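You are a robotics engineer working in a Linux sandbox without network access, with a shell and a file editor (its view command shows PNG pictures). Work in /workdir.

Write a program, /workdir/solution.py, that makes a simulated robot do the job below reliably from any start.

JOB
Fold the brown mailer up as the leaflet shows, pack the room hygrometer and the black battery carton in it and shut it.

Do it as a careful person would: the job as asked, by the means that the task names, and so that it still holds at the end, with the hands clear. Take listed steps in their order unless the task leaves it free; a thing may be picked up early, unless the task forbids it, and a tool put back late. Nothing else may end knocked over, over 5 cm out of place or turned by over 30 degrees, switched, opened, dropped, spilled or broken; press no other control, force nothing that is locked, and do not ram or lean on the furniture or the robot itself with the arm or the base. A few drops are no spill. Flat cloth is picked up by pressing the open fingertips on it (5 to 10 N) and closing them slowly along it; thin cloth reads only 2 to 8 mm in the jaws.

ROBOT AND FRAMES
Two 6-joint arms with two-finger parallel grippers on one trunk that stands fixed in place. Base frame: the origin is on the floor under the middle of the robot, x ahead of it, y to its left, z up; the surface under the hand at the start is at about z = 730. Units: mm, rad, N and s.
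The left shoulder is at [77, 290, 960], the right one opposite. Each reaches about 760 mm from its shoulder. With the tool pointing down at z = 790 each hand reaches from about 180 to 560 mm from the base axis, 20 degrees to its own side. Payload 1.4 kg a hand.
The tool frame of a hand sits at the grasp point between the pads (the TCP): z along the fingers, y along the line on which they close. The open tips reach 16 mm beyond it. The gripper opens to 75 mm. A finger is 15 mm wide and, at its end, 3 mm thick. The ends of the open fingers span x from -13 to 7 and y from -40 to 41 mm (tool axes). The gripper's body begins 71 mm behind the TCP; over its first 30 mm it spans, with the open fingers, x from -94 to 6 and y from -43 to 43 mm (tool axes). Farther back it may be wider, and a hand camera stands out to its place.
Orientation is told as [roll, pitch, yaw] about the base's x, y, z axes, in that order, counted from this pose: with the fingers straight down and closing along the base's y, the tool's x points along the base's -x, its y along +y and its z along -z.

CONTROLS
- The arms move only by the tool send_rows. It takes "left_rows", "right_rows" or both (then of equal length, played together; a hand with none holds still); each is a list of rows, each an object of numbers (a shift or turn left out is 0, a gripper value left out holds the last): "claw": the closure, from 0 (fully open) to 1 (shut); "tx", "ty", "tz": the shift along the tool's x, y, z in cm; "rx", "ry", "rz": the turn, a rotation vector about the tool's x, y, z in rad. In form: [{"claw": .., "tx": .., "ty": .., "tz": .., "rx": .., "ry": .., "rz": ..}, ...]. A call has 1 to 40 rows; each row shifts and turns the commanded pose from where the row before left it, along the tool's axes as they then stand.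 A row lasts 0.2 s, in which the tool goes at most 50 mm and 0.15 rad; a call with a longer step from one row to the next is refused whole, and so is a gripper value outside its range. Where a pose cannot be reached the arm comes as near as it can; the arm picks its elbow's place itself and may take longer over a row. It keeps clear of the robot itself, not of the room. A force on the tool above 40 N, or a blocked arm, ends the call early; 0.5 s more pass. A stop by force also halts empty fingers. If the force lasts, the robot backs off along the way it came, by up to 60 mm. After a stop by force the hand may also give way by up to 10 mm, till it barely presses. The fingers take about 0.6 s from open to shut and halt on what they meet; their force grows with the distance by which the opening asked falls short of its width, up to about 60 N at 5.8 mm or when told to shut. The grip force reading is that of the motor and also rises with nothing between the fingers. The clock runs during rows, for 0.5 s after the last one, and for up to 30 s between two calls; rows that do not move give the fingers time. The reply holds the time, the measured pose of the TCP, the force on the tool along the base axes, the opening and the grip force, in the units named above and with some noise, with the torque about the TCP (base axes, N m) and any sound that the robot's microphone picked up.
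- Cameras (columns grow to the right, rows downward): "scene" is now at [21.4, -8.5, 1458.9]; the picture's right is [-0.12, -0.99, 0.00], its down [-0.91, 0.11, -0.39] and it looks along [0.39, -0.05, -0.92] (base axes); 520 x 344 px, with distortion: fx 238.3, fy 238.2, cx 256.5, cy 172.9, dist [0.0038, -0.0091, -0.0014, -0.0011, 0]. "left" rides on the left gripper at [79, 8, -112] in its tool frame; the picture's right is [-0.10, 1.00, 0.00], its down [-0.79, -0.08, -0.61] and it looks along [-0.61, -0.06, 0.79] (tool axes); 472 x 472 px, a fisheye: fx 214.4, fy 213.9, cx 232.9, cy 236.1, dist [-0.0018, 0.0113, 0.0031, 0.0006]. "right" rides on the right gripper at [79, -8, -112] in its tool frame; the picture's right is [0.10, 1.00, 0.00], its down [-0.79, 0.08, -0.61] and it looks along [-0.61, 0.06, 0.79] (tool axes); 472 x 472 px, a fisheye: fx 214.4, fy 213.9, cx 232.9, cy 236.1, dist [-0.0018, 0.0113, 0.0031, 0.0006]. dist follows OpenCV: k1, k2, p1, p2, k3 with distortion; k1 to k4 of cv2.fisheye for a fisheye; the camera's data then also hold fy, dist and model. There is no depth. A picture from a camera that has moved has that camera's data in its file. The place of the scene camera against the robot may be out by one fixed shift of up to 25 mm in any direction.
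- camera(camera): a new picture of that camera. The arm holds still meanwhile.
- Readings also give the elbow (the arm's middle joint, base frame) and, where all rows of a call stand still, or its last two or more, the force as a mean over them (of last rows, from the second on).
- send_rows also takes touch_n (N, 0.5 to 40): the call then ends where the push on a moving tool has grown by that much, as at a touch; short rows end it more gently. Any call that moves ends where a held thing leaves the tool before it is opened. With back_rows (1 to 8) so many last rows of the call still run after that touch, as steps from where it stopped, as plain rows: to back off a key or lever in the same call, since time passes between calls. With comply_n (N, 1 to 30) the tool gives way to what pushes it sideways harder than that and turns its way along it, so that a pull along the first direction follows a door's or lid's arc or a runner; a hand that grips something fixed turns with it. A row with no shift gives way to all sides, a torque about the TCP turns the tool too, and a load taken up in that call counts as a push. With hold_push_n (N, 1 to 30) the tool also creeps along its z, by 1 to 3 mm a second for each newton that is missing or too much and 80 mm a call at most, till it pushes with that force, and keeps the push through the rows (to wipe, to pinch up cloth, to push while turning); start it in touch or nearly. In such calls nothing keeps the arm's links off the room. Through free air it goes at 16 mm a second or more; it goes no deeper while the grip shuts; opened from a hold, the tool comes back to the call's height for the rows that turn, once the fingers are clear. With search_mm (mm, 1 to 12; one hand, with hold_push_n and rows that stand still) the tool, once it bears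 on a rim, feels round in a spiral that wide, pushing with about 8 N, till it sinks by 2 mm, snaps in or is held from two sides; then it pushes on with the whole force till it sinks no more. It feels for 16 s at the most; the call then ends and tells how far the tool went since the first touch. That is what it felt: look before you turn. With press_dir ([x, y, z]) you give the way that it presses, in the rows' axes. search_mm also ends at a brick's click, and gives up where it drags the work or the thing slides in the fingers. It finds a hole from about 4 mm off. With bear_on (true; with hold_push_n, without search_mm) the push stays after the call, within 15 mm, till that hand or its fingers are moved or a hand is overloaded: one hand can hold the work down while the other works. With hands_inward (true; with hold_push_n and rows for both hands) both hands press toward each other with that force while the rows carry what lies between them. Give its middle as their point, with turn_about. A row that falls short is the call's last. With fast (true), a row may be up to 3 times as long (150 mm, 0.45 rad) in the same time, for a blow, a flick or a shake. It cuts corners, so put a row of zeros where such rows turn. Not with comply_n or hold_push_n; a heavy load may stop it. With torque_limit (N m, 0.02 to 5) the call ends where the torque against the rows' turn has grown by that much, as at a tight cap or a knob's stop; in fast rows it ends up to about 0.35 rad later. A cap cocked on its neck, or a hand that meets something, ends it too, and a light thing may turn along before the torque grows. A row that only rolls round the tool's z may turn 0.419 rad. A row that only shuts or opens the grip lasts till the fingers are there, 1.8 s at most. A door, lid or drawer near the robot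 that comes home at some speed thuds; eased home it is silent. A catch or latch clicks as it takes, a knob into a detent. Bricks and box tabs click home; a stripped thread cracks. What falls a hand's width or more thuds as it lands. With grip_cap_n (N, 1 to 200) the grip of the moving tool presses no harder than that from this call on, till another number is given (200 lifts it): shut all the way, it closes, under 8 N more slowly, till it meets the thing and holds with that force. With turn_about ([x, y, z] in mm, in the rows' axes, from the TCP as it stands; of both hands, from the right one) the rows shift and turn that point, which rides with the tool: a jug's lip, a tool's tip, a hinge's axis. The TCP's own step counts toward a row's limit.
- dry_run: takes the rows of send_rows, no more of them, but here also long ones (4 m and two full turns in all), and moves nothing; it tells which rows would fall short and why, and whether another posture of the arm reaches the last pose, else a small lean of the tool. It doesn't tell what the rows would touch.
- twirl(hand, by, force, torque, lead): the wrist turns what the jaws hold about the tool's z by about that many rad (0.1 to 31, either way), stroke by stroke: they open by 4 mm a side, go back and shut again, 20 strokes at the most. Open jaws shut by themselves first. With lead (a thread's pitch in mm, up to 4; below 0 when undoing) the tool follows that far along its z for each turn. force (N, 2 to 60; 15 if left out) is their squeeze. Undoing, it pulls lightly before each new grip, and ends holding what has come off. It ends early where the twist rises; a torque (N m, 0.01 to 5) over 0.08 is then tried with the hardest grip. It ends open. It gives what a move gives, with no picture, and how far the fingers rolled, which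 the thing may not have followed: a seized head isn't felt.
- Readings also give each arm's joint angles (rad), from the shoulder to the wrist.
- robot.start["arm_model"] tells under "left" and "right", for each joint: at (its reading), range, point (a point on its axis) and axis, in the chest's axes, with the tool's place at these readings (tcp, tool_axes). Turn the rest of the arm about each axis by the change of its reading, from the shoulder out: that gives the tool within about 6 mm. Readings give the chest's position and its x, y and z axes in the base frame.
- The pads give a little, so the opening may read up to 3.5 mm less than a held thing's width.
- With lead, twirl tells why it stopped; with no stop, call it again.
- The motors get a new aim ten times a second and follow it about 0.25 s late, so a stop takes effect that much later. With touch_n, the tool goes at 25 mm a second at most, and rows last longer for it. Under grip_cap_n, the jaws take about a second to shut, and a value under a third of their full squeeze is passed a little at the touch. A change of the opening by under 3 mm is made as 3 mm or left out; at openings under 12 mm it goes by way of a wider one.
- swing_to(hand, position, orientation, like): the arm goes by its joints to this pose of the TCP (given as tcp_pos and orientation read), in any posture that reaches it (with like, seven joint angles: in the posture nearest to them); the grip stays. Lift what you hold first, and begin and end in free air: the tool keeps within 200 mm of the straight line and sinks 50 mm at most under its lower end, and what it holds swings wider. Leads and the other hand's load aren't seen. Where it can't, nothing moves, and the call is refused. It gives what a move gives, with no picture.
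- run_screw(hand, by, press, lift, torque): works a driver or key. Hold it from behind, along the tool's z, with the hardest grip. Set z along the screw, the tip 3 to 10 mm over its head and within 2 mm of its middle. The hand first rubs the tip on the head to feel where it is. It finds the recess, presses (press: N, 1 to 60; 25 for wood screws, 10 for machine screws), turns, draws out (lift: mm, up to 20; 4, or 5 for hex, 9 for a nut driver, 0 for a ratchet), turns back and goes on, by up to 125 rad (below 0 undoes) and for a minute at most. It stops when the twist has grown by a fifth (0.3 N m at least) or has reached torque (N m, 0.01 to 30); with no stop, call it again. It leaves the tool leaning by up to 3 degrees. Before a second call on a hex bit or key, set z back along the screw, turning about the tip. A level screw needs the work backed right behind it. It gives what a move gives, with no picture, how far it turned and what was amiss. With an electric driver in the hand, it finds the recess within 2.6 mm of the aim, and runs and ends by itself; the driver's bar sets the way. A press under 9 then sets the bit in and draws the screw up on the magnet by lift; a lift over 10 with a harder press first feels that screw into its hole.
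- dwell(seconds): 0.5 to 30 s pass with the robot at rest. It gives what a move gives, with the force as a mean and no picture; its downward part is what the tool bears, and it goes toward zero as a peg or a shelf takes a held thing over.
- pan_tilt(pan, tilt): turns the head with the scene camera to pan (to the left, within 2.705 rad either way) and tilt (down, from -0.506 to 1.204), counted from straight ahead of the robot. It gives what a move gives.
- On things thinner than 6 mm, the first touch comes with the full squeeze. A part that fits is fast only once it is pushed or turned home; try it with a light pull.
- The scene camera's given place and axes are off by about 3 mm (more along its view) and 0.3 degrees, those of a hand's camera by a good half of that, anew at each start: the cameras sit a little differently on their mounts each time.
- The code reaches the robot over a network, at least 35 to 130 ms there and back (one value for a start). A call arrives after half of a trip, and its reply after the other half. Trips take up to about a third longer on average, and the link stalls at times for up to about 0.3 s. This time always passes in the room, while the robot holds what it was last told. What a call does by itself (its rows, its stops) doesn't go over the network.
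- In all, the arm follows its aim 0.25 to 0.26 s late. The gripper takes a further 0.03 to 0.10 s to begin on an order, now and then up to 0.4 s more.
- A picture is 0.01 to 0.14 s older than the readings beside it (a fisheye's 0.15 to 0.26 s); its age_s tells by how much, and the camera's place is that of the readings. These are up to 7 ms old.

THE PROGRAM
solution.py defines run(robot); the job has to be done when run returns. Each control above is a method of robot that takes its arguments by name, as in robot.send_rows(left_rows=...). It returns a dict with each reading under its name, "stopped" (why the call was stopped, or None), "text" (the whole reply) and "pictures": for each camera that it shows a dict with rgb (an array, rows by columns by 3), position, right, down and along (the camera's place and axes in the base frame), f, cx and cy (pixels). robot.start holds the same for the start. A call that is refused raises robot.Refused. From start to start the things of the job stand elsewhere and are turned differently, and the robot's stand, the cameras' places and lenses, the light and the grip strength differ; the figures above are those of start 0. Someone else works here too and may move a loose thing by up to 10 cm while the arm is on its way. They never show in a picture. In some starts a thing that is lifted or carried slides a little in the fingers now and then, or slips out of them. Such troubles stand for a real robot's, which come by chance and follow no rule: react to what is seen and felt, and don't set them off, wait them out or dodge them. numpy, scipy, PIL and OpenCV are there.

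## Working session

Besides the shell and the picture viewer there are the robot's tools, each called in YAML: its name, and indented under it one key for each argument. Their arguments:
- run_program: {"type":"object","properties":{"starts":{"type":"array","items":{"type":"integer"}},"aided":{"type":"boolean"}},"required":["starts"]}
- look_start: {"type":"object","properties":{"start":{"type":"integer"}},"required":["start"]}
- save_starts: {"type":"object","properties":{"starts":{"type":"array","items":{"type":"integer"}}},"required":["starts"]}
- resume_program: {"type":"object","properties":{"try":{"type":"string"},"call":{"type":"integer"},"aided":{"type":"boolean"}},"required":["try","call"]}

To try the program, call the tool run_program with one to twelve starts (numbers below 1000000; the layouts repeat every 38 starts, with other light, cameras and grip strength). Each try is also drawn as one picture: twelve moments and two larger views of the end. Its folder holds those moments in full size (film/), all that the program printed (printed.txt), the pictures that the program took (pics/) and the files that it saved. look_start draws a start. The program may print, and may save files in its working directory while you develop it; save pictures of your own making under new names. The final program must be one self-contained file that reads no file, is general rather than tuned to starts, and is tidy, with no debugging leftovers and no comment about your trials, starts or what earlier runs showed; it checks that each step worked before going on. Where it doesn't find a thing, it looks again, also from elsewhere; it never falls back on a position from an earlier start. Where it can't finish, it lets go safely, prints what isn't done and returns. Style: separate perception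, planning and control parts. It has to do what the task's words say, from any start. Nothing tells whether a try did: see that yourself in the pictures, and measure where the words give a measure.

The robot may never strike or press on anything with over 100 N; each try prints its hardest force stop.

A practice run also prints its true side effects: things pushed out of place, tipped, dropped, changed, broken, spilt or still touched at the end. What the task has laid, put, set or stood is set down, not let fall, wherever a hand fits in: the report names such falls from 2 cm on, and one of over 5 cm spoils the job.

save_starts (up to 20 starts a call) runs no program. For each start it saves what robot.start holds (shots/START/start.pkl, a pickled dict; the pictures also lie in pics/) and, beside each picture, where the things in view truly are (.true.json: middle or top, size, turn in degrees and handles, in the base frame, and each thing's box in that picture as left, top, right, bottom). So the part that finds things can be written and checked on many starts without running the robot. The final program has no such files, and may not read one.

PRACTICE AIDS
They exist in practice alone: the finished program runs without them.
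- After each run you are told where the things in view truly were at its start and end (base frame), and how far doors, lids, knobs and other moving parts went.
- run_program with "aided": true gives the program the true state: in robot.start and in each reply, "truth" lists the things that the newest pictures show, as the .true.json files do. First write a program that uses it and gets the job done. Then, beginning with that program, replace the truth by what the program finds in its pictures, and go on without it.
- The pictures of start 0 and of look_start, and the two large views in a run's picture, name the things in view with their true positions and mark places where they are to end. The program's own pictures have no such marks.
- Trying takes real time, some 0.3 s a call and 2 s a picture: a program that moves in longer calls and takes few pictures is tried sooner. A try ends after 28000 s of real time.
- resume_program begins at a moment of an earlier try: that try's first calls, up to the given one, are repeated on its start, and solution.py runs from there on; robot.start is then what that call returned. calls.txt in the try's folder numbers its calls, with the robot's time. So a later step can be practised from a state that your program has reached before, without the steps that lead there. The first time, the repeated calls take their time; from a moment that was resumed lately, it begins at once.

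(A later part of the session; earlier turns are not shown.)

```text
start 4029: the program ran to its end; ended at 768 s after 405 calls; force stops 0; side effects: none; picture: runs/130_start4029/film.png
truly, at the start (base frame, mm): brown mailer middle [306.0, -10.0, 731.0], turned -52.0 degrees; room hygrometer middle [357.0, 378.0, 740.0], turned -55.0 degrees; brown mailer inside top [309.0, -7.0, 733.0], turned -52.0 degrees; black battery carton middle [303.0, -278.0, 738.0], turned 141.0 degrees; brown mailer left back ear middle [300.0, 156.0, 731.0], turned to 0.0 degrees (shut 90.0, open 0.0); brown mailer right front ear middle [312.0, -176.0, 731.0], turned to -0.0 degrees (shut 90.0, open 0.0); brown mailer left outer wall middle [220.0, 101.0, 731.0], turned to 0.0 degrees (shut 90.0, open 0.0); brown mailer right outer wall middle [392.0, -121.0, 731.0], turned to 0.0 degrees (shut 90.0, open 0.0); brown mailer left lid wing middle [388.0, 205.0, 731.0], turned to 0.0 degrees (shut 90.0, open 0.0); brown mailer left wall top middle [199.0, 129.0, 731.0], turned to 0.0 degrees (shut 90.0, open 0.0); brown mailer front wall middle [229.0, -70.0, 731.0], turned to 0.0 degrees (shut 90.0, open 0.0); brown mailer left inner wall middle [178.0, 156.0, 731.0], turned to 0.0 degrees (shut 90.0, open 0.0); brown mailer right wall top middle [413.0, -148.0, 731.0], turned to 0.0 degrees (shut 90.0, open 0.0); brown mailer back wall middle [384.0, 50.0, 731.0], turned to -0.0 degrees (shut 90.0, open 0.0); brown mailer right inner wall middle [434.0, -175.0, 731.0], turned to 0.0 degrees (shut 90.0, open 0.0); brown mailer lid middle [460.0, 109.0, 731.0], turned to 0.0 degrees (shut 90.0, open 0.0)
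truly, at the end (base frame, mm): brown mailer middle [388.0, 45.0, 731.0], turned -91.0 degrees; black battery carton middle [379.0, -5.0, 741.0], turned 178.0 degrees; blue plug middle [374.0, -450.0, 736.0], turned 0.0 degrees; shield roof middle [395.0, 498.0, 738.0], turned -90.0 degrees; red plug middle [413.0, -478.0, 736.0], turned 0.0 degrees; spacer middle [384.0, 600.0, 743.0], turned -90.0 degrees; spacer middle [428.0, 600.0, 743.0], turned -90.0 degrees; yellow plug middle [452.0, -450.0, 736.0], turned 0.0 degrees; thumb nut middle [468.0, 470.0, 737.0], turned -90.0 degrees; thumb nut middle [468.0, 530.0, 737.0], turned -90.0 degrees; right peg strip middle [450.0, 600.0, 736.0], turned -90.0 degrees; spacer middle [472.0, 600.0, 743.0], turned -90.0 degrees; green plug middle [491.0, -480.0, 735.0], turned 0.0 degrees; solar cell middle [528.0, 500.0, 735.0], turned -90.0 degrees; shield base middle [415.0, 710.0, 787.0], turned -90.0 degrees; spacer middle [516.0, 600.0, 743.0], turned -90.0 degrees
truly, parts that move: brown mailer left back ear turns from 90 (shut) to 0 (open) degrees: 0 at the start, 0 to 172 on the way, 89.6 at the end; brown mailer right front ear turns from 90 (shut) to 0 (open) degrees: -0 at the start, -9 to 171.9 on the way, 89.6 at the end; brown mailer left outer wall turns from 90 (shut) to 0 (open) degrees: 0 at the start, -0.3 to 90.4 on the way, 89.6 at the end; brown mailer right outer wall turns from 90 (shut) to 0 (open) degrees: 0 at the start, -0.3 to 90.4 on the way, 89.6 at the end; brown mailer left lid wing turns from 90 (shut) to 0 (open) degrees: 0 at the start, 0 to 172 on the way, 90.1 at the end; brown mailer left wall top turns from 90 (shut) to 0 (open) degrees: 0 at the start, 0 to 99 on the way, 82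 at the end; brown mailer front wall turns from 90 (shut) to 0 (open) degrees: 0 at the start, 0 to 147.8 on the way, 89.2 at the end; brown mailer left inner wall turns from 90 (shut) to 0 (open) degrees: 0 at the start, 0 to 107.6 on the way, 97.3 at the end

start 4036: the program ran to its end; ended at 699 s after 367 calls; force stops 0; side effects: none; picture: runs/130_start4036/film.png
truly, at the start (base frame, mm): brown mailer middle [367.0, 66.0, 731.0], turned -108.0 degrees; room hygrometer middle [346.0, 400.0, 740.0], turned 159.0 degrees; brown mailer inside top [370.0, 65.0, 733.0], turned -108.0 degrees; black battery carton middle [346.0, -344.0, 738.0], turned -109.0 degrees; blue plug middle [424.0, -450.0, 736.0], turned 0.0 degrees; red plug middle [463.0, -478.0, 736.0], turned 0.0 degrees; brown mailer left front ear middle [316.0, 224.0, 731.0], turned to -0.0 degrees (shut 90.0, open 0.0); brown mailer left outer wall middle [410.0, 199.0, 731.0], turned to 0.0 degrees (shut 90.0, open 0.0); brown mailer left wall top middle [420.0, 233.0, 731.0], turned to 0.0 degrees (shut 90.0, open 0.0); yellow plug middle [502.0, -450.0, 736.0], turned 0.0 degrees; brown mailer left inner wall middle [431.0, 265.0, 731.0], turned to 0.0 degrees (shut 90.0, open 0.0); brown mailer front wall middle [274.0, 96.0, 731.0], turned to 0.0 degrees (shut 90.0, open 0.0); green plug middle [541.0, -480.0, 735.0], turned 0.0 degrees; brown mailer left back ear middle [500.0, 165.0, 731.0], turned to 0.0 degrees (shut 90.0, open 0.0); brown mailer back wall middle [460.0, 36.0, 731.0], turned to -0.0 degrees (shut 90.0, open 0.0); brown mailer right front ear middle [233.0, -32.0, 731.0], turned to -0.0 degrees (shut 90.0, open 0.0)
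truly, at the end (base frame, mm): brown mailer middle [384.0, 57.0, 731.0], turned -93.0 degrees; black battery carton middle [374.0, 11.0, 741.0], turned -4.0 degrees; blue plug middle [424.0, -450.0, 736.0], turned 0.0 degrees; shield roof middle [445.0, 498.0, 738.0], turned -90.0 degrees; red plug middle [463.0, -478.0, 736.0], turned 0.0 degrees; spacer middle [434.0, 600.0, 743.0], turned -90.0 degrees; spacer middle [478.0, 600.0, 743.0], turned -90.0 degrees; yellow plug middle [502.0, -450.0, 736.0], turned 0.0 degrees; thumb nut middle [518.0, 470.0, 737.0], turned -90.0 degrees; thumb nut middle [518.0, 530.0, 737.0], turned -90.0 degrees; right peg strip middle [500.0, 600.0, 736.0], turned -90.0 degrees; spacer middle [522.0, 600.0, 743.0], turned -90.0 degrees; green plug middle [541.0, -480.0, 735.0], turned 0.0 degrees; shield base middle [465.0, 710.0, 787.0], turned -90.0 degrees; brown mailer left wall top middle [389.0, 162.0, 795.0], turned to 82.0 degrees (shut 90.0, open 0.0); brown mailer left front ear middle [352.0, 163.0, 762.0], turned to 89.6 degrees (shut 90.0, open 0.0)
truly, parts that move: brown mailer left front ear turns from 90 (shut) to 0 (open) degrees: -0 at the start, -21.9 to 171.6 on the way, 89.6 at the end; brown mailer left outer wall turns from 90 (shut) to 0 (open) degrees: 0 at the start, 0 to 90.4 on the way, 89.6 at the end; brown mailer left wall top turns from 90 (shut) to 0 (open) degrees: 0 at the start, 0 to 99.4 on the way, 82 at the end; brown mailer left inner wall turns from 90 (shut) to 0 (open) degrees: 0 at the start, 0 to 108.7 on the way, 97.3 at the end; brown mailer front wall turns from 90 (shut) to 0 (open) degrees: 0 at the start, 0 to 146.4 on the way, 89.2 at the end; brown mailer left back ear turns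 from 90 (shut) to 0 (open) degrees: 0 at the start, 0 to 172 on the way, 89.6 at the end; brown mailer back wall turns from 90 (shut) to 0 (open) degrees: -0 at the start, -0 to 91.2 on the way, 90.9 at the end; brown mailer right front ear turns from 90 (shut) to 0 (open) degrees: -0 at the start, -21.9 to 170.3 on the way, 89.6 at the end

start 4039: the program ran to its end; ended at 720 s after 379 calls; force stops 0; side effects: none; picture: runs/130_start4039/film.png
truly, at the start (base frame, mm): brown mailer middle [341.0, 68.0, 731.0], turned -78.0 degrees; room hygrometer middle [403.0, 375.0, 740.0], turned 16.0 degrees; brown mailer inside top [345.0, 69.0, 733.0], turned -78.0 degrees; black battery carton middle [416.0, -227.0, 738.0], turned -27.0 degrees; brown mailer right front ear middle [274.0, -83.0, 731.0], turned to -0.0 degrees (shut 90.0, open 0.0); brown mailer right wall top middle [377.0, -103.0, 731.0], turned to 0.0 degrees (shut 90.0, open 0.0); brown mailer right outer wall middle [370.0, -69.0, 731.0], turned to 0.0 degrees (shut 90.0, open 0.0); brown mailer right inner wall middle [384.0, -136.0, 731.0], turned to 0.0 degrees (shut 90.0, open 0.0); brown mailer left wall top middle [306.0, 240.0, 731.0], turned to 0.0 degrees (shut 90.0, open 0.0); brown mailer left outer wall middle [313.0, 205.0, 731.0], turned to 0.0 degrees (shut 90.0, open 0.0); brown mailer left inner wall middle [299.0, 273.0, 731.0], turned to 0.0 degrees (shut 90.0, open 0.0); brown mailer right back ear middle [464.0, -44.0, 731.0], turned to 0.0 degrees (shut 90.0, open 0.0); brown mailer front wall middle [246.0, 48.0, 731.0], turned to 0.0 degrees (shut 90.0, open 0.0); brown mailer left back ear middle [408.0, 220.0, 731.0], turned to 0.0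 degrees (shut 90.0, open 0.0); brown mailer left front ear middle [219.0, 181.0, 731.0], turned to -0.0 degrees (shut 90.0, open 0.0); brown mailer back wall middle [438.0, 89.0, 731.0], turned to -0.0 degrees (shut 90.0, open 0.0)
truly, at the end (base frame, mm): brown mailer middle [388.0, 81.0, 731.0], turned -91.0 degrees; blue plug middle [474.0, -400.0, 736.0], turned 0.0 degrees; shield roof middle [495.0, 548.0, 738.0], turned -90.0 degrees; red plug middle [513.0, -428.0, 736.0], turned 0.0 degrees; spacer middle [484.0, 650.0, 743.0], turned -90.0 degrees; brown mailer left wall top middle [389.0, 187.0, 795.0], turned to 82.7 degrees (shut 90.0, open 0.0); brown mailer left front ear middle [352.0, 187.0, 762.0], turned to 89.6 degrees (shut 90.0, open 0.0); brown mailer left outer wall middle [389.0, 190.0, 763.0], turned to 89.6 degrees (shut 90.0, open 0.0); brown mailer left inner wall middle [389.0, 183.0, 764.0], turned to 96.6 degrees (shut 90.0, open 0.0); brown mailer left lid wing middle [389.0, 179.0, 769.0], turned to 89.4 degrees (shut 90.0, open 0.0); thumb nut middle [568.0, 520.0, 737.0], turned -90.0 degrees; yellow plug middle [552.0, -400.0, 736.0], turned 0.0 degrees; spacer middle [528.0, 650.0, 743.0], turned -90.0 degrees; thumb nut middle [568.0, 580.0, 737.0], turned -90.0 degrees; right peg strip middle [550.0, 650.0, 736.0], turned -90.0 degrees; green plug middle [591.0, -430.0, 735.0], turned 0.0 degrees
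truly, parts that move: brown mailer right front ear turns from 90 (shut) to 0 (open) degrees: -0 at the start, -31.1 to 172 on the way, 89.6 at the end; brown mailer right wall top turns from 90 (shut) to 0 (open) degrees: 0 at the start, 0 to 98.6 on the way, 80.7 at the end; brown mailer right outer wall turns from 90 (shut) to 0 (open) degrees: 0 at the start, -0.6 to 90.4 on the way, 89.6 at the end; brown mailer right inner wall turns from 90 (shut) to 0 (open) degrees: 0 at the start, 0 to 107.3 on the way, 98.6 at the end; brown mailer left wall top turns from 90 (shut) to 0 (open) degrees: 0 at the start, 0 to 99.5 on the way, 82.7 at the end; brown mailer left outer wall turns from 90 (shut) to 0 (open) degrees: 0 at the start, 0 to 90.4 on the way, 89.6 at the end; brown mailer left inner wall turns from 90 (shut) to 0 (open) degrees: 0 at the start, -0.1 to 104 on the way, 96.6 at the end; brown mailer right back ear turns from 90 (shut) to 0 (open) degrees: 0 at the start, 0 to 172 on the way, 89.6 at the end

start 4042: the program ran to its end; ended at 742 s after 406 calls; force stops 1, the hardest at 40 N; side effects: none; picture: runs/130_start4042/film.png
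truly, at the start (base frame, mm): brown mailer middle [406.0, 105.0, 731.0], turned -116.0 degrees; room hygrometer middle [423.0, 446.0, 740.0], turned 10.0 degrees; brown mailer inside top [410.0, 103.0, 733.0], turned -116.0 degrees; black battery carton middle [456.0, -260.0, 738.0], turned 38.0 degrees; brown mailer left front ear middle [378.0, 268.0, 731.0], turned to -0.0 degrees (shut 90.0, open 0.0); brown mailer left outer wall middle [467.0, 231.0, 731.0], turned to 0.0 degrees (shut 90.0, open 0.0); brown mailer left wall top middle [482.0, 262.0, 731.0], turned to 0.0 degrees (shut 90.0, open 0.0); brown mailer left inner wall middle [497.0, 293.0, 731.0], turned to 0.0 degrees (shut 90.0, open 0.0); brown mailer front wall middle [318.0, 147.0, 731.0], turned to 0.0 degrees (shut 90.0, open 0.0); brown mailer left back ear middle [552.0, 184.0, 731.0], turned to 0.0 degrees (shut 90.0, open 0.0); brown mailer back wall middle [495.0, 62.0, 731.0], turned to -0.0 degrees (shut 90.0, open 0.0); blue plug middle [524.0, -400.0, 736.0], turned 0.0 degrees; brown mailer right front ear middle [260.0, 25.0, 731.0], turned to -0.0 degrees (shut 90.0, open 0.0); red plug middle [563.0, -428.0, 736.0], turned 0.0 degrees; brown mailer right outer wall middle [345.0, -21.0, 731.0], turned to 0.0 degrees (shut 90.0, open 0.0); brown mailer left lid wing middle [635.0, 128.0, 731.0], turned to 0.0 degrees (shut 90.0, open 0.0)
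truly, at the end (base frame, mm): brown mailer middle [384.0, 58.0, 731.0], turned -91.0 degrees; room hygrometer middle [375.0, 105.0, 743.0], turned -3.0 degrees; black battery carton middle [376.0, 14.0, 741.0], turned 178.0 degrees; blue plug middle [524.0, -400.0, 736.0], turned 0.0 degrees; shield roof middle [545.0, 548.0, 738.0], turned -90.0 degrees; red plug middle [563.0, -428.0, 736.0], turned 0.0 degrees; brown mailer left wall top middle [386.0, 164.0, 795.0], turned to 81.8 degrees (shut 90.0, open 0.0); brown mailer left front ear middle [349.0, 164.0, 762.0], turned to 89.6 degrees (shut 90.0, open 0.0); spacer middle [534.0, 650.0, 743.0], turned -90.0 degrees; brown mailer left outer wall middle [386.0, 167.0, 763.0], turned to 89.6 degrees (shut 90.0, open 0.0); brown mailer left inner wall middle [386.0, 160.0, 764.0], turned to 97.5 degrees (shut 90.0, open 0.0); brown mailer left lid wing middle [386.0, 155.0, 769.0], turned to 91.1 degrees (shut 90.0, open 0.0); yellow plug middle [602.0, -400.0, 736.0], turned 0.0 degrees; spacer middle [578.0, 650.0, 743.0], turned -90.0 degrees; thumb nut middle [618.0, 520.0, 737.0], turned -90.0 degrees; thumb nut middle [618.0, 580.0, 737.0], turned -90.0 degrees
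truly, parts that move: brown mailer left front ear turns from 90 (shut) to 0 (open) degrees: -0 at the start, -20.9 to 171.4 on the way, 89.6 at the end; brown mailer left outer wall turns from 90 (shut) to 0 (open) degrees: 0 at the start, -0.6 to 90.4 on the way, 89.6 at the end; brown mailer left wall top turns from 90 (shut) to 0 (open) degrees: 0 at the start, 0 to 98.6 on the way, 81.8 at the end; brown mailer left inner wall turns from 90 (shut) to 0 (open) degrees: 0 at the start, 0 to 109.2 on the way, 97.5 at the end; brown mailer front wall turns from 90 (shut) to 0 (open) degrees: 0 at the start, 0 to 145.9 on the way, 89.2 at the end; brown mailer left back ear turns from 90 (shut) to 0 (open) degrees: 0 at the start, 0 to 172 on the way, 89.6 at the end; brown mailer back wall turns from 90 (shut) to 0 (open) degrees: -0 at the start, -0 to 91.2 on the way, 91.2 at the end; brown mailer right front ear turns from 90 (shut) to 0 (open) degrees: -0 at the start, -17 to 168.2 on the way, 89.6 at the end

start 4045: the program ran to its end; ended at 764 s after 405 calls; force stops 0; side effects: none; picture: runs/130_start4045/film.png
truly, at the start (base frame, mm): brown mailer middle [390.0, -73.0, 731.0], turned -78.0 degrees; room hygrometer middle [378.0, 293.0, 740.0], turned -157.0 degrees; brown mailer inside top [394.0, -72.0, 733.0], turned -78.0 degrees; black battery carton middle [416.0, -388.0, 738.0], turned 34.0 degrees; brown mailer left wall top middle [355.0, 98.0, 731.0], turned to 0.0 degrees (shut 90.0, open 0.0); brown mailer left inner wall middle [348.0, 132.0, 731.0], turned to 0.0 degrees (shut 90.0, open 0.0); brown mailer left outer wall middle [362.0, 64.0, 731.0], turned to 0.0 degrees (shut 90.0, open 0.0); brown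 mailer left front ear middle [268.0, 39.0, 731.0], turned to -0.0 degrees (shut 90.0, open 0.0); brown mailer left back ear middle [458.0, 79.0, 731.0], turned to 0.0 degrees (shut 90.0, open 0.0); brown mailer right front ear middle [323.0, -225.0, 731.0], turned to -0.0 degrees (shut 90.0, open 0.0); brown mailer front wall middle [295.0, -93.0, 731.0], turned to 0.0 degrees (shut 90.0, open 0.0); brown mailer right wall top middle [426.0, -244.0, 731.0], turned to 0.0 degrees (shut 90.0, open 0.0); brown mailer right outer wall middle [419.0, -210.0, 731.0], turned to 0.0 degrees (shut 90.0, open 0.0); brown mailer right inner wall middle [433.0, -278.0, 731.0], turned to 0.0 degrees (shut 90.0, open 0.0); brown mailer back wall middle [486.0, -53.0, 731.0], turned to -0.0 degrees (shut 90.0, open 0.0); brown mailer left lid wing middle [558.0, 85.0, 731.0], turned to 0.0 degrees (shut 90.0, open 0.0)
truly, at the end (base frame, mm): brown mailer middle [402.0, -80.0, 731.0], turned -91.0 degrees; blue plug middle [474.0, -500.0, 736.0], turned 0.0 degrees; spacer middle [484.0, 550.0, 743.0], turned -90.0 degrees; shield roof middle [495.0, 448.0, 738.0], turned -90.0 degrees; red plug middle [513.0, -528.0, 736.0], turned 0.0 degrees; spacer middle [528.0, 550.0, 743.0], turned -90.0 degrees; brown mailer right wall top middle [401.0, -185.0, 795.0], turned to 80.5 degrees (shut 90.0, open 0.0); yellow plug middle [552.0, -500.0, 736.0], turned 0.0 degrees; right peg strip middle [550.0, 550.0, 736.0], turned -90.0 degrees; thumb nut middle [568.0, 480.0, 737.0], turned -90.0 degrees; shield base middle [515.0, 660.0, 787.0], turned -90.0 degrees; brown mailer right outer wall middle [401.0, -188.0, 763.0], turned to 89.6 degrees (shut 90.0, open 0.0); thumb nut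 middle [568.0, 420.0, 737.0], turned -90.0 degrees; spacer middle [572.0, 550.0, 743.0], turned -90.0 degrees; brown mailer right inner wall middle [401.0, -181.0, 765.0], turned to 98.8 degrees (shut 90.0, open 0.0); brown mailer right lid wing middle [401.0, -175.0, 769.0], turned to 94.5 degrees (shut 90.0, open 0.0)
truly, parts that move: brown mailer left wall top turns from 90 (shut) to 0 (open) degrees: 0 at the start, 0 to 98.2 on the way, 82.3 at the end; brown mailer left inner wall turns from 90 (shut) to 0 (open) degrees: 0 at the start, 0 to 104.8 on the way, 97 at the end; brown mailer left outer wall turns from 90 (shut) to 0 (open) degrees: 0 at the start, 0 to 90.4 on the way, 89.6 at the end; brown mailer left front ear turns from 90 (shut) to 0 (open) degrees: -0 at the start, -28.7 to 172 on the way, 89.6 at the end; brown mailer left back ear turns from 90 (shut) to 0 (open) degrees: 0 at the start, 0 to 172 on the way, 89.6 at the end; brown mailer right front ear turns from 90 (shut) to 0 (open) degrees: -0 at the start, -11.8 to 171.8 on the way, 89.6 at the end; brown mailer front wall turns from 90 (shut) to 0 (open) degrees: 0 at the start, 0 to 148.8 on the way, 89.2 at the end; brown mailer right wall top turns from 90 (shut) to 0 (open) degrees: 0 at the start, 0 to 98.9 on the way, 80.5 at the end

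start 4048: the program ran to its end; ended at 732 s after 384 calls; force stops 0; side effects: none; picture: runs/130_start4048/film.png
truly, at the start (base frame, mm): brown mailer middle [414.0, -91.0, 731.0], turned -73.0 degrees; room hygrometer middle [514.0, 261.0, 740.0], turned 60.0 degrees; brown mailer inside top [418.0, -90.0, 733.0], turned -73.0 degrees; black battery carton middle [493.0, -397.0, 738.0], turned -121.0 degrees; brown mailer left wall top middle [364.0, 76.0, 731.0], turned to 0.0 degrees (shut 90.0, open 0.0); brown mailer left inner wall middle [354.0, 109.0, 731.0], turned to 0.0 degrees (shut 90.0, open 0.0); brown mailer left outer wall middle [374.0, 43.0, 731.0], turned to 0.0 degrees (shut 90.0, open 0.0); brown mailer left front ear middle [283.0, 10.0, 731.0], turned to -0.0 degrees (shut 90.0, open 0.0); brown mailer left back ear middle [468.0, 66.0, 731.0], turned to 0.0 degrees (shut 90.0, open 0.0); brown mailer front wall middle [321.0, -119.0, 731.0], turned to 0.0 degrees (shut 90.0, open 0.0); brown mailer back wall middle [508.0, -63.0, 731.0], turned to -0.0 degrees (shut 90.0, open 0.0); brown mailer left lid wing middle [567.0, 81.0, 731.0], turned to 0.0 degrees (shut 90.0, open 0.0); blue plug middle [524.0, -500.0, 736.0], turned 0.0 degrees; red plug middle [563.0, -528.0, 736.0], turned 0.0 degrees; brown mailer lid middle [601.0, -35.0, 731.0], turned to 0.0 degrees (shut 90.0, open 0.0); yellow plug middle [602.0, -500.0, 736.0], turned 0.0 degrees
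truly, at the end (base frame, mm): brown mailer middle [390.0, -60.0, 731.0], turned -90.0 degrees; black battery carton middle [380.0, -115.0, 741.0], turned -4.0 degrees; blue plug middle [524.0, -500.0, 736.0], turned 0.0 degrees; spacer middle [534.0, 550.0, 743.0], turned -90.0 degrees; shield roof middle [545.0, 448.0, 738.0], turned -90.0 degrees; brown mailer right wall top middle [391.0, -165.0, 795.0], turned to 83.0 degrees (shut 90.0, open 0.0); red plug middle [563.0, -528.0, 736.0], turned 0.0 degrees; brown mailer right outer wall middle [391.0, -169.0, 763.0], turned to 89.6 degrees (shut 90.0, open 0.0); spacer middle [578.0, 550.0, 743.0], turned -90.0 degrees; brown mailer right inner wall middle [391.0, -161.0, 764.0], turned to 96.3 degrees (shut 90.0, open 0.0); brown mailer right lid wing middle [391.0, -155.0, 769.0], turned to 94.7 degrees (shut 90.0, open 0.0); yellow plug middle [602.0, -500.0, 736.0], turned 0.0 degrees; right peg strip middle [600.0, 550.0, 736.0], turned -90.0 degrees; shield base middle [565.0, 660.0, 787.0], turned -90.0 degrees; thumb nut middle [618.0, 480.0, 737.0], turned -90.0 degrees; thumb nut middle [618.0, 420.0, 737.0], turned -90.0 degrees
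truly, parts that move: brown mailer left wall top turns from 90 (shut) to 0 (open) degrees: 0 at the start, 0 to 99.7 on the way, 80.4 at the end; brown mailer left inner wall turns from 90 (shut) to 0 (open) degrees: 0 at the start, 0 to 107.6 on the way, 98.9 at the end; brown mailer left outer wall turns from 90 (shut) to 0 (open) degrees: 0 at the start, 0 to 90.4 on the way, 89.6 at the end; brown mailer left front ear turns from 90 (shut) to 0 (open) degrees: -0 at the start, -20.7 to 171.9 on the way, 89.6 at the end; brown mailer left back ear turns from 90 (shut) to 0 (open) degrees: 0 at the start, 0 to 172 on the way, 89.6 at the end; brown mailer front wall turns from 90 (shut) to 0 (open) degrees: 0 at the start, 0 to 145.8 on the way, 89.2 at the end; brown mailer back wall turns from 90 (shut) to 0 (open) degrees: -0 at the start, -0 to 91.2 on the way, 91 at the end; brown mailer left lid wing turns from 90 (shut) to 0 (open) degrees: 0 at the start, 0 to 172 on the way, 91.6 at the end

start 4051: the program ran to its end; ended at 756 s after 409 calls; force stops 0; side effects: none; picture: runs/130_start4051/film.png
truly, at the start (base frame, mm): brown mailer middle [355.0, -6.0, 731.0], turned -119.0 degrees; room hygrometer middle [314.0, 364.0, 740.0], turned 46.0 degrees; brown mailer inside top [358.0, -8.0, 733.0], turned -119.0 degrees; black battery carton middle [340.0, -296.0, 738.0], turned 10.0 degrees; brown mailer left front ear middle [334.0, 159.0, 731.0], turned to -0.0 degrees (shut 90.0, open 0.0); brown mailer right outer wall middle [287.0, -128.0, 731.0], turned to 0.0 degrees (shut 90.0, open 0.0); brown mailer right wall top middle [271.0, -159.0, 731.0], turned to 0.0 degrees (shut 90.0, open 0.0); brown mailer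 left outer wall middle [422.0, 117.0, 731.0], turned to 0.0 degrees (shut 90.0, open 0.0); brown mailer left wall top middle [438.0, 148.0, 731.0], turned to 0.0 degrees (shut 90.0, open 0.0); brown mailer right back ear middle [375.0, -170.0, 731.0], turned to 0.0 degrees (shut 90.0, open 0.0); brown mailer left inner wall middle [455.0, 178.0, 731.0], turned to 0.0 degrees (shut 90.0, open 0.0); brown mailer right inner wall middle [254.0, -189.0, 731.0], turned to 0.0 degrees (shut 90.0, open 0.0); brown mailer right front ear middle [205.0, -78.0, 731.0], turned to -0.0 degrees (shut 90.0, open 0.0); brown mailer back wall middle [441.0, -53.0, 731.0], turned to -0.0 degrees (shut 90.0, open 0.0); brown mailer front wall middle [269.0, 41.0, 731.0], turned to 0.0 degrees (shut 90.0, open 0.0); brown mailer left back ear middle [504.0, 66.0, 731.0], turned to 0.0 degrees (shut 90.0, open 0.0)
truly, at the end (base frame, mm): brown mailer middle [391.0, 19.0, 731.0], turned -92.0 degrees; black battery carton middle [378.0, -29.0, 741.0], turned 177.0 degrees; blue plug middle [424.0, -450.0, 736.0], turned 0.0 degrees; shield roof middle [445.0, 498.0, 738.0], turned -90.0 degrees; spacer middle [434.0, 600.0, 743.0], turned -90.0 degrees; red plug middle [463.0, -478.0, 736.0], turned 0.0 degrees; spacer middle [478.0, 600.0, 743.0], turned -90.0 degrees; yellow plug middle [502.0, -450.0, 736.0], turned 0.0 degrees; thumb nut middle [518.0, 470.0, 737.0], turned -90.0 degrees; thumb nut middle [518.0, 530.0, 737.0], turned -90.0 degrees; right peg strip middle [500.0, 600.0, 736.0], turned -90.0 degrees; spacer middle [522.0, 600.0, 743.0], turned -90.0 degrees; green plug middle [541.0, -480.0, 735.0], turned 0.0 degrees; shield base middle [465.0, 710.0, 787.0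], turned -90.0 degrees; solar cell middle [578.0, 500.0, 735.0], turned -90.0 degrees; spacer middle [566.0, 600.0, 743.0], turned -90.0 degrees
truly, parts that move: brown mailer left front ear turns from 90 (shut) to 0 (open) degrees: -0 at the start, -24.8 to 171.6 on the way, 89.6 at the end; brown mailer right outer wall turns from 90 (shut) to 0 (open) degrees: 0 at the start, 0 to 90.4 on the way, 89.6 at the end; brown mailer right wall top turns from 90 (shut) to 0 (open) degrees: 0 at the start, 0 to 99 on the way, 80.6 at the end; brown mailer left outer wall turns from 90 (shut) to 0 (open) degrees: 0 at the start, 0 to 90.4 on the way, 89.6 at the end; brown mailer left wall top turns from 90 (shut) to 0 (open) degrees: 0 at the start, 0 to 98.9 on the way, 81.9 at the end; brown mailer right back ear turns from 90 (shut) to 0 (open) degrees: 0 at the start, 0 to 172 on the way, 89.6 at the end; brown mailer left inner wall turns from 90 (shut) to 0 (open) degrees: 0 at the start, 0 to 109.1 on the way, 97.4 at the end; brown mailer right inner wall turns from 90 (shut) to 0 (open) degrees: 0 at the start, 0 to 108.1 on the way, 98.6 at the end

start 4054: the program ran to its end; ended at 800 s after 424 calls; force stops 0; side effects: none; picture: runs/130_start4054/film.png
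truly, at the start (base frame, mm): brown mailer middle [314.0, 4.0, 731.0], turned -67.0 degrees; room hygrometer middle [316.0, 338.0, 740.0], turned -164.0 degrees; brown mailer inside top [317.0, 6.0, 733.0], turned -67.0 degrees; black battery carton middle [366.0, -301.0, 738.0], turned 16.0 degrees; brown mailer right outer wall middle [369.0, -124.0, 731.0], turned to 0.0 degrees (shut 90.0, open 0.0); brown mailer right wall top middle [383.0, -156.0, 731.0], turned to 0.0 degrees (shut 90.0, open 0.0); brown mailer left back ear middle [349.0, 166.0, 731.0], turned to 0.0 degrees (shut 90.0, open 0.0); brown mailer right inner wall middle [396.0, -188.0, 731.0], turned to 0.0 degrees (shut 90.0, open 0.0); brown mailer right front ear middle [278.0, -158.0, 731.0], turned to -0.0 degrees (shut 90.0, open 0.0); brown mailer left lid wing middle [446.0, 192.0, 731.0], turned to 0.0 degrees (shut 90.0, open 0.0); brown mailer left outer wall middle [258.0, 133.0, 731.0], turned to 0.0 degrees (shut 90.0, open 0.0); brown mailer right back ear middle [456.0, -81.0, 731.0], turned to 0.0 degrees (shut 90.0, open 0.0); brown mailer left wall top middle [244.0, 165.0, 731.0], turned to 0.0 degrees (shut 90.0, open 0.0); brown mailer left inner wall middle [231.0, 196.0, 731.0], turned to 0.0 degrees (shut 90.0, open 0.0); brown mailer back wall middle [404.0, 43.0, 731.0], turned to -0.0 degrees (shut 90.0, open 0.0); brown mailer front wall middle [224.0, -35.0, 731.0], turned to 0.0 degrees (shut 90.0, open 0.0)
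truly, at the end (base frame, mm): brown mailer middle [377.0, 21.0, 731.0], turned -90.0 degrees; room hygrometer middle [369.0, 58.0, 743.0], turned -180.0 degrees; black battery carton middle [368.0, -25.0, 741.0], turned -179.0 degrees; blue plug middle [424.0, -450.0, 736.0], turned 0.0 degrees; shield roof middle [445.0, 498.0, 738.0], turned -90.0 degrees; red plug middle [463.0, -478.0, 736.0], turned 0.0 degrees; spacer middle [434.0, 600.0, 743.0], turned -90.0 degrees; yellow plug middle [502.0, -450.0, 736.0], turned 0.0 degrees; spacer middle [478.0, 600.0, 743.0], turned -90.0 degrees; thumb nut middle [518.0, 470.0, 737.0], turned -90.0 degrees; thumb nut middle [518.0, 530.0, 737.0], turned -90.0 degrees; right peg strip middle [500.0, 600.0, 736.0], turned -90.0 degrees; green plug middle [541.0, -480.0, 735.0], turned 0.0 degrees; spacer middle [522.0, 600.0, 743.0], turned -90.0 degrees; shield base middle [465.0, 710.0, 787.0], turned -90.0 degrees; solar cell middle [578.0, 500.0, 735.0], turned -90.0 degrees
truly, parts that move: brown mailer right outer wall turns from 90 (shut) to 0 (open) degrees: 0 at the start, 0 to 90.4 on the way, 89.6 at the end; brown mailer right wall top turns from 90 (shut) to 0 (open) degrees: 0 at the start, 0 to 98.4 on the way, 81.6 at the end; brown mailer left back ear turns from 90 (shut) to 0 (open) degrees: 0 at the start, 0 to 172 on the way, 89.6 at the end; brown mailer right inner wall turns from 90 (shut) to 0 (open) degrees: 0 at the start, 0 to 110.4 on the way, 97.7 at the end; brown mailer right front ear turns from 90 (shut) to 0 (open) degrees: -0 at the start, -20.9 to 172 on the way, 89.6 at the end; brown mailer left lid wing turns from 90 (shut) to 0 (open) degrees: 0 at the start, 0 to 172 on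 the way, 90.7 at the end; brown mailer left outer wall turns from 90 (shut) to 0 (open) degrees: 0 at the start, 0 to 90.4 on the way, 89.6 at the end; brown mailer right back ear turns from 90 (shut) to 0 (open) degrees: 0 at the start, 0 to 172 on the way, 89.6 at the end

start 4057: the program ran to its end; ended at 937 s after 496 calls; force stops 0; side effects: none; picture: runs/130_start4057/film.png
truly, at the start (base frame, mm): brown mailer middle [273.0, 132.0, 731.0], turned -64.0 degrees; room hygrometer middle [280.0, 402.0, 740.0], turned -145.0 degrees; brown mailer inside top [276.0, 134.0, 733.0], turned -64.0 degrees; black battery carton middle [270.0, -261.0, 738.0], turned -8.0 degrees; blue plug middle [374.0, -400.0, 736.0], turned 0.0 degrees; red plug middle [413.0, -428.0, 736.0], turned 0.0 degrees; yellow plug middle [452.0, -400.0, 736.0], turned 0.0 degrees; green plug middle [491.0, -430.0, 735.0], turned 0.0 degrees; brown mailer left back ear middle [299.0, 296.0, 731.0], turned to 0.0 degrees (shut 90.0, open 0.0); brown mailer left outer wall middle [210.0, 257.0, 731.0], turned to 0.0 degrees (shut 90.0, open 0.0); brown mailer left wall top middle [195.0, 289.0, 731.0], turned to 0.0 degrees (shut 90.0, open 0.0); brown mailer back wall middle [361.0, 176.0, 731.0], turned to -0.0 degrees (shut 90.0, open 0.0); brown mailer left lid wing middle [394.0, 327.0, 731.0], turned to 0.0 degrees (shut 90.0, open 0.0); brown mailer left inner wall middle [179.0, 319.0, 731.0], turned to 0.0 degrees (shut 90.0, open 0.0); brown mailer lid middle [447.0, 219.0, 731.0], turned to 0.0 degrees (shut 90.0, open 0.0); brown mailer left front ear middle [126.0, 210.0, 731.0], turned to -0.0 degrees (shut 90.0, open 0.0)
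truly, at the end (base frame, mm): brown mailer middle [391.0, 19.0, 731.0], turned -90.0 degrees; black battery carton middle [381.0, -25.0, 741.0], turned 0.0 degrees; blue plug middle [374.0, -400.0, 736.0], turned 0.0 degrees; shield roof middle [395.0, 548.0, 738.0], turned -90.0 degrees; red plug middle [413.0, -428.0, 736.0], turned 0.0 degrees; thumb nut middle [468.0, 520.0, 737.0], turned -90.0 degrees; yellow plug middle [452.0, -400.0, 736.0], turned 0.0 degrees; thumb nut middle [468.0, 580.0, 737.0], turned -90.0 degrees; spacer middle [428.0, 650.0, 743.0], turned -90.0 degrees; green plug middle [491.0, -430.0, 735.0], turned 0.0 degrees; right peg strip middle [450.0, 650.0, 736.0], turned -90.0 degrees; spacer middle [472.0, 650.0, 743.0], turned -90.0 degrees; solar cell middle [528.0, 550.0, 735.0], turned -90.0 degrees; spacer middle [516.0, 650.0, 743.0], turned -90.0 degrees; shield base middle [415.0, 760.0, 787.0], turned -90.0 degrees; bronze filter cap middle [520.0, 698.0, 740.0], turned -90.0 degrees
truly, parts that move: brown mailer left back ear turns from 90 (shut) to 0 (open) degrees: 0 at the start, 0 to 172 on the way, 89.6 at the end; brown mailer left outer wall turns from 90 (shut) to 0 (open) degrees: 0 at the start, 0 to 90.4 on the way, 89.6 at the end; brown mailer left wall top turns from 90 (shut) to 0 (open) degrees: 0 at the start, 0 to 99.5 on the way, 82.1 at the end; brown mailer back wall turns from 90 (shut) to 0 (open) degrees: -0 at the start, -0.1 to 91.2 on the way, 91 at the end; brown mailer left lid wing turns from 90 (shut) to 0 (open) degrees: 0 at the start, -0.1 to 172 on the way, 89.1 at the end; brown mailer left inner wall turns from 90 (shut) to 0 (open) degrees: 0 at the start, 0 to 109 on the way, 97.2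 at the end; brown mailer lid turns from 90 (shut) to 0 (open) degrees: 0 at the start, -1.4 to 91 on the way, 91 at the end; brown mailer left front ear turns from 90 (shut) to 0 (open) degrees: -0 at the start, -27.4 to 169.3 on the way, 89.6 at the end
```

```bash
cd /workdir && cp sol_122.py solution.py; for d in runs/130_*; do echo "$d $(grep -c . $d/log.txt) $(grep -c pinch_front$ $d/log.txt)"; grep '!!\|EXC\|^END' $d/log.txt | cut -c1-220; done
```

```text
runs/130_start4029 455 0
!! The mailer is folded, packed and shut. 
END 405 lbe=90 rfe=90 lo=90 ro=90 lw=90 lt=82 F=89 li=97 rt=80 B=91 ri=99 L=91 rbe=90 lfe=90 rw=94 T=89
runs/130_start4033 399 0
!! The mailer is folded, packed and shut. 
END 355 rfe=90 ro=90 rt=80 li=97 lt=82 ri=99 lo=90 lfe=90 F=89 lbe=90 rbe=90 B=91 lw=90 L=91 rw=95 T=88
runs/130_start4036 412 0
!! The mailer is folded, packed and shut. 
END 367 lfe=90 lo=90 lt=82 li=97 F=89 lbe=90 B=91 rfe=90 rbe=90 rt=81 ri=98 ro=90 rw=93 lw=92 L=91 T=88
runs/130_start4039 427 0
!! The mailer is folded, packed and shut. 
END 379 rfe=90 rt=81 ro=90 ri=99 lt=83 lo=90 li=97 rbe=90 F=89 lbe=90 lfe=90 B=91 lw=89 L=91 T=89 rw=94
runs/130_start4042 455 0
!! The mailer is folded, packed and shut. 
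END 406 lfe=90 lo=90 lt=82 li=98 F=89 lbe=90 B=91 rfe=90 ro=90 lw=91 rbe=90 ri=98 rt=81 rw=93 L=91 T=89
runs/130_start4045 451 0
!! Trouble in packing the hygrometer: the room hygrometer is not where it was ['pack_hygrometer:150', 'pack:146', 'pick:502']
!! Trouble in packing the hygrometer: the room hygrometer is not where it was ['pack_hygrometer:150', 'pack:146', 'pick:502']
!! The mailer is folded, packed and shut. 
END 405 lt=82 li=97 lo=90 lfe=90 lbe=90 rfe=90 F=89 rt=80 ro=90 ri=99 B=91 lw=90 rbe=90 L=91 rw=94 T=89
runs/130_start4048 432 0
!! The mailer is folded, packed and shut. 
END 384 lt=80 li=99 lo=90 lfe=90 lbe=90 F=89 B=91 lw=92 L=91 rfe=90 ri=96 rt=83 ro=90 rbe=90 rw=95 T=89
runs/130_start4051 456 0
!! Trouble in packing the hygrometer: the room hygrometer is not where it was ['pack_hygrometer:150', 'pack:146', 'pick:502']
!! The mailer is folded, packed and shut. 
END 409 lfe=90 ro=90 rt=81 lo=90 lt=82 rbe=90 li=97 ri=99 rfe=90 B=91 F=89 lbe=90 rw=94 lw=90 L=91 T=88
runs/130_start4054 473 0
!! Trouble in packing the hygrometer: the room hygrometer is not where it was ['pack_hygrometer:150', 'pack:146', 'pick:502']
!! The mailer is folded, packed and shut. 
END 424 ro=90 rt=82 lbe=90 ri=98 rfe=90 lw=91 lo=90 rbe=90 lt=81 li=98 B=91 F=89 lfe=90 rw=94 L=91 T=89
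runs/130_start4057 559 0
!! Trouble in raising the front wall: the front wall does not stay up ['raise_front:66']
!! The mailer is folded, packed and shut. 
END 496 lbe=90 lo=90 lt=82 B=91 lw=89 li=97 L=91 lfe=90 rfe=90 rt=81 ri=98 ro=90 F=89 rbe=90 rw=94 T=89
runs/130_start4064 495 0
!! The mailer is folded, packed and shut. 
END 443 F=89 ri=97 rt=82 rbe=90 ro=90 lfe=90 rw=94 rfe=90 lo=90 lt=81 B=91 li=98 lbe=90 L=91 lw=89 T=89
runs/130_start4065 460 0
!! The mailer is folded, packed and shut. 
END 412 rfe=90 F=89 lt=83 lo=90 li=97 ro=90 lbe=90 rt=81 lfe=90 ri=99 B=91 lw=90 rbe=90 L=91 T=89 rw=94
```

```bash
cd /workdir && for s in 4045 4051 4054; do echo $s; sed -n '/mark.*pack_hygrometer/,/put_in/p' runs/130_start$s/log.txt | grep 'SPOT\|!!\|ometer' | cut -c1-150; done; echo; sed -n '1,/set_front/p' runs/130_start4057/log.txt | grep 'mark\|place\|LOOK\|!!\|F=' | cut -c1-170 | head -80
```

```text
4045
== mark 242 pack_hygrometer 394,-82,-91 t456
246 SPOT s ometer 384,288,-158 off 6,-5,y-1
249 SPOT l ometer none
!! Trouble in packing the hygrometer: the room hygrometer is not where it was ['pack_hygrometer:150', 'pack:146', 'pick:502']
== mark 261 pack_hygrometer 395,-82,-91 t491
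265 SPOT s ometer 384,288,-158 off 6,-5,y-1
268 SPOT l ometer 378,288,-152 off 0,-5,y5
269 pick:498 l -369,-27,35 e1,-6,-5 F0,0,1 g75 box-3,-1,1,y-0  [ometer -326,4,10,y-66]  
271 SPOT l ometer 402,242,-156 off -1,-2,y1
!! Trouble in packing the hygrometer: the room hygrometer is not where it was ['pack_hygrometer:150', 'pack:146', 'pick:502']
== mark 283 pack_hygrometer 396,-82,-91 t525
287 SPOT s ometer 408,240,-158 off 5,-4,y-1
290 SPOT l ometer 404,238,-156 off 1,-6,y1
293 SPOT l ometer 402,240,-158 off -1,-4,y-1
297 pick:513 l -323,0,31 e-1,-3,-4 F0,-1,-2 g54/13 box-3,0,1,y-0  [ometer -327,-2,38,y-66,t1]  
4051
== mark 264 pack_hygrometer 385,11,-92 t485
268 SPOT s ometer 312,360,44 off -2,-4,y-2
271 SPOT l ometer 312,362,42 off -2,-2,y-4
272 pick:498 l -347,-89,40 e-1,-5,0 F1,0,1 g75 box-1,5,1,y0  [ometer -416,-85,10,y138]  
274 SPOT l ometer 310,430,44 off -3,-5,y-2
!! Trouble in packing the hygrometer: the room hygrometer is not where it was ['pack_hygrometer:150', 'pack:146', 'pick:502']
== mark 286 pack_hygrometer 387,12,-92 t520
290 SPOT s ometer 316,432,46 off 3,-3,y0
293 SPOT l ometer 312,432,42 off -1,-3,y-4
296 SPOT l ometer 310,434,44 off -3,-1,y-2
300 pick:513 l -418,-93,34 e1,-2,-1 F0,-1,-1 g54/16 box-1,4,1,y0  [ometer -418,-89,43,y136]  
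4054
== mark 278 pack_hygrometer 377,19,-89 t518
282 SPOT s ometer 320,336,-158 off 4,-2,y6
285 SPOT l ometer 316,340,-166 off 0,2,y-2
286 pick:498 l -318,-54,39 e3,-1,-1 F1,0,1 g75 box0,5,1,y1  [ometer -256,-21,10,y-74] [spacer -580,111,13,y-0]  
287 pick:499 l -320,-53,39 e1,0,-1 F1,2,-1 g75 box0,5,1,y1  [ometer -252,-19,10,y-74]  
288 SPOT l ometer 350,276,-166 off 0,5,y-2
!! Trouble in packing the hygrometer: the room hygrometer is not where it was ['pack_hygrometer:150', 'pack:146', 'pick:502']
== mark 300 pack_hygrometer 377,19,-90 t559
304 SPOT s ometer 356,272,-158 off 6,1,y6
307 SPOT l ometer 350,270,-164 off 0,-1,y0
310 SPOT l ometer 348,270,-162 off -2,-1,y2
314 pick:513 l -253,-28,34 e-2,-3,-2 F1,1,-2 g54/16 box0,1,1,y0  [ometer -251,-26,40,y-74]  

== mark 0 survey 0,0,0 t0
3 LOOK s q0.65 c0 n143 s68,33,-40,62 at 259,139,-64 box13,10,1,y-0 
== mark 3 raise_front 259,139,-64 t2
   raise_front:60 place 310,80,-120 cost 0+10 here 259,139,-64 36+321 edge 98
   raise_front:60 place 310,-20,-60 cost 5+25 here 259,139,-64 0+216 edge 98
   better_plac:20 place 310,80,-120 cost 0+10 here 259,139,-64 36+321 edge 98
5 LOOK l q0.67 c0 n64 tip -197,78,67 box6,7,1,y-0 
6 LOOK r q0.63 c1 n47 tip 181,-97,65 box5,4,1,y-0 
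11 LOOK l q0.63 c1 n88 tip -173,72,69 box5,3,2,y1 
12 LOOK r q0.59 c1 n77 tip 173,-83,68 box5,5,2,y1 
   better_plac:20 place 320,60,-115 cost 2+9 here 281,86,-77 0+311 edge 98
14 LOOK l q0.67 c2 n102 tip -190,84,71 box4,4,2,y1 
15 LOOK r q0.59 c1 n107 tip 190,83,70 box4,4,2,y1 
20 LOOK l q0.61 c1 n100 tip -178,87,71 box0,2,2,y1 
21 LOOK r q0.62 c1 n99 tip 177,71,69 box2,3,2,y1 
   better_plac:20 place 320,40,-115 cost 2+10 here 266,64,-104 0+239 edge 98
23 LOOK l q0.68 c1 n62 tip -191,-87,69 box1,3,2,y1 
24 LOOK r q0.58 c1 n77 tip 190,83,70 box1,4,2,y1 
28 LOOK l q0.64 c0 n90 tip -177,-77,71 box1,4,2,y1 
29 LOOK r q0.61 c0 n92 tip 176,76,70 box0,4,2,y1 
   better_plac:20 place 320,40,-115 cost 2+10 here 323,39,-117 4+28 edge 98
== mark 30   pinch_front 323,39,-117 t65
32 LOOK l q0.59 c3 n106 tip -89,-138,30 box0,5,2,y1 
41 pinch_front:161 l -85,-69,-1 e-1,-8,-3 F-1,-3,23 g66/6 box-1,4,2,y1 F=4  
42 pinch_front:161 l -85,-69,-1 e-1,-8,-3 F-2,-1,22 g63/11 box-1,4,2,y1 F=11  
43 pinch_front:161 l -85,-68,-2 e-1,-7,-4 F-1,0,17 g50 box-1,4,2,y1 F=0  
48 LOOK l q0.56 c1 n117 s46,42,47,47 tip -81,-59,74 box-1,3,2,y0  F~-0(0)/0.6
   better_plac:20 place 310,80,-120 cost 0+10 here 322,40,-116 2+11 edge 98
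== mark 49   pinch_front 322,40,-116 t97
51 LOOK l q0.58 c1 n105 tip -83,-139,30 box-1,3,2,y0 
61 pinch_front:161 l -85,-66,-1 e-1,-5,-3 F0,-3,22 g70/6 box-1,3,2,y0 F=4  
62 pinch_front:161 l -84,-66,-1 e0,-6,-2 F0,-2,22 g67/10 box-1,3,2,y0 F=12  
63 pinch_front:161 l -84,-62,-3 e0,-2,-4 F-2,0,16 g50 box-1,3,2,y0 F=0  
68 LOOK l q0.58 c1 n120 s54,51,55,55 tip -85,-59,74 box-1,3,2,y0  F~0(0)/0.6
   better_plac:20 place 310,80,-120 cost 0+9 here 323,39,-116 4+11 edge 98
== mark 69   pinch_front 323,39,-116 t128
71 LOOK l q0.58 c1 n105 tip -84,-139,30 box-1,3,2,y0 
81 pinch_front:161 l -85,-67,-1 e-1,-6,-2 F-1,-2,24 g70/6 box-1,3,2,y0 F=4  
82 pinch_front:161 l -84,-66,-1 e0,-6,-2 F-1,-2,22 g66/10 box-1,3,2,y0 F=12  
83 pinch_front:161 l -84,-65,-2 e0,-4,-3 F-1,1,16 g53 box-1,3,2,y0 F=0  
88 LOOK l q0.58 c0 n117 s53,49,55,55 tip -83,-62,75 box-1,2,2,y-0  F~0(0)/0.5
   better_plac:20 place 310,80,-120 cost 0+9 here 325,38,-117 3+22 edge 98
90 LOOK l q0.68 c2 n94 tip -187,-81,69 box0,3,2,y-1 
91 LOOK r q0.63 c1 n80 tip 187,84,68 box-1,4,2,y-0 
95 LOOK l q0.64 c1 n92 tip -174,-82,70 box-1,5,1,y0 
96 LOOK r q0.61 c0 n83 tip 173,73,69 box-1,6,1,y0 
   better_plac:20 place 310,80,-120 cost 0+11 here 315,73,-120 0+24 edge 98
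== mark 97   pinch_front 315,73,-120 t176
99 LOOK l q0.57 c3 n112 tip -87,-138,31 box-2,6,1,y0 
108 pinch_front:161 l -84,-68,-1 e0,-7,-3 F-2,-2,22 g68/9 box-1,5,2,y0 F=4  
109 pinch_front:161 l -84,-68,-1 e0,-8,-3 F-2,-2,23 g63/10 box-1,5,2,y0 F=12  
110 pinch_front:161 l -84,-67,-2 e0,-7,-4 F0,0,16 g51 box-1,5,2,y0 F=1  
115 LOOK l q0.55 c1 n110 s41,35,41,41 tip -78,-61,71 box-1,6,2,y0  F~4(2)/0.4
   better_plac:20 place 310,80,-120 cost 0+10 here 316,74,-120 0+21 edge 98
== mark 116   pinch_front 316,74,-120 t208
118 LOOK l q0.56 c0 n111 tip -83,-138,35 box0,6,2,y1 
128 pinch_front:161 l -84,-66,-1 e0,-6,-2 F-1,-2,24 g68/8 box0,6,2,y1 F=6  
129 pinch_front:161 l -85,-68,0 e-1,-8,-2 F-2,-2,22 g61/14 box0,6,2,y1 F=14  
130 pinch_front:161 l -85,-65,-3 e-1,-4,-4 F-1,1,16 g40 box-1,4,2,y1 F=1  
135 LOOK l q0.54 c0 n117 s42,38,43,43 tip -84,-59,72 box-1,6,2,y0  F~3(2)/0.4
   better_plac:20 place 310,80,-120 cost 0+10 here 316,77,-120 0+23 edge 98
== mark 136   pinch_front 316,77,-120 t240
138 LOOK l q0.57 c0 n108 tip -85,-137,32 box-1,7,2,y0 
147 pinch_front:161 l -83,-67,-1 e1,-6,-3 F-2,-2,22 g68/5 box0,6,2,y0 F=6  
148 pinch_front:161 l -84,-68,0 e0,-7,-2 F-1,0,20 g62/8 box0,6,2,y0 F=14  
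149 pinch_front:161 l -84,-70,1 e0,-9,-1 F0,-3,19 g59/16 box0,6,2,y0 F=28  
150 pinch_front:161 l -84,-70,4 e0,-9,2 F1,-3,15 g57/14 box0,6,2,y0 F=47  
152 pinch_front:168 l -85,-57,22 e-1,4,0 F0,1,0 g75 box-1,7,2,y0 F=21  
154 LOOK l q0.57 c2 n113 s47,47,44,43 tip -84,-59,73 box-1,9,2,y0  F~21(21)/0.5
   better_plac:20 place 310,80,-120 cost 0+11 here 314,77,-120 0+24 edge 98
== mark 155   pinch_front 314,77,-120 t271
157 LOOK l q0.57 c2 n111 tip -84,-136,51 box-1,7,2,y0 
165 pinch_front:157 l -85,-132,-2 e-1,0,-2 F0,-3,18 g62/5 box-1,7,2,y0 F=24  
166 pinch_front:161 l -83,-69,0 e1,-8,-2 F-1,0,20 g58/7 box-1,7,2,y0 F=28  
167 pinch_front:161 l -84,-70,0 e0,-9,-2 F-1,-2,20 g55/14 box-1,7,2,y0 F=36  
168 pinch_front:161 l -84,-70,2 e0,-9,0 F-1,-1,17 g54/13 box-1,7,2,y0 F=51  
169 pinch_front:161 l -83,-67,4 e1,-7,3 F-1,0,15 g49/12 box-1,7,2,y0 F=72  
170 pinch_front:166 l -83,-68,9 e1,-8,7 F0,-1,17 g44/12 box-1,7,2,y0 F=75  
171 pinch_front:168 l -85,-57,24 e-1,3,2 F-1,0,-1 g74 box-1,9,2,y-1 F=37  
173 LOOK l q0.59 c1 n111 s53,54,51,43 tip -84,-60,74 box-1,8,2,y-0  F~38(37)/0.5
```

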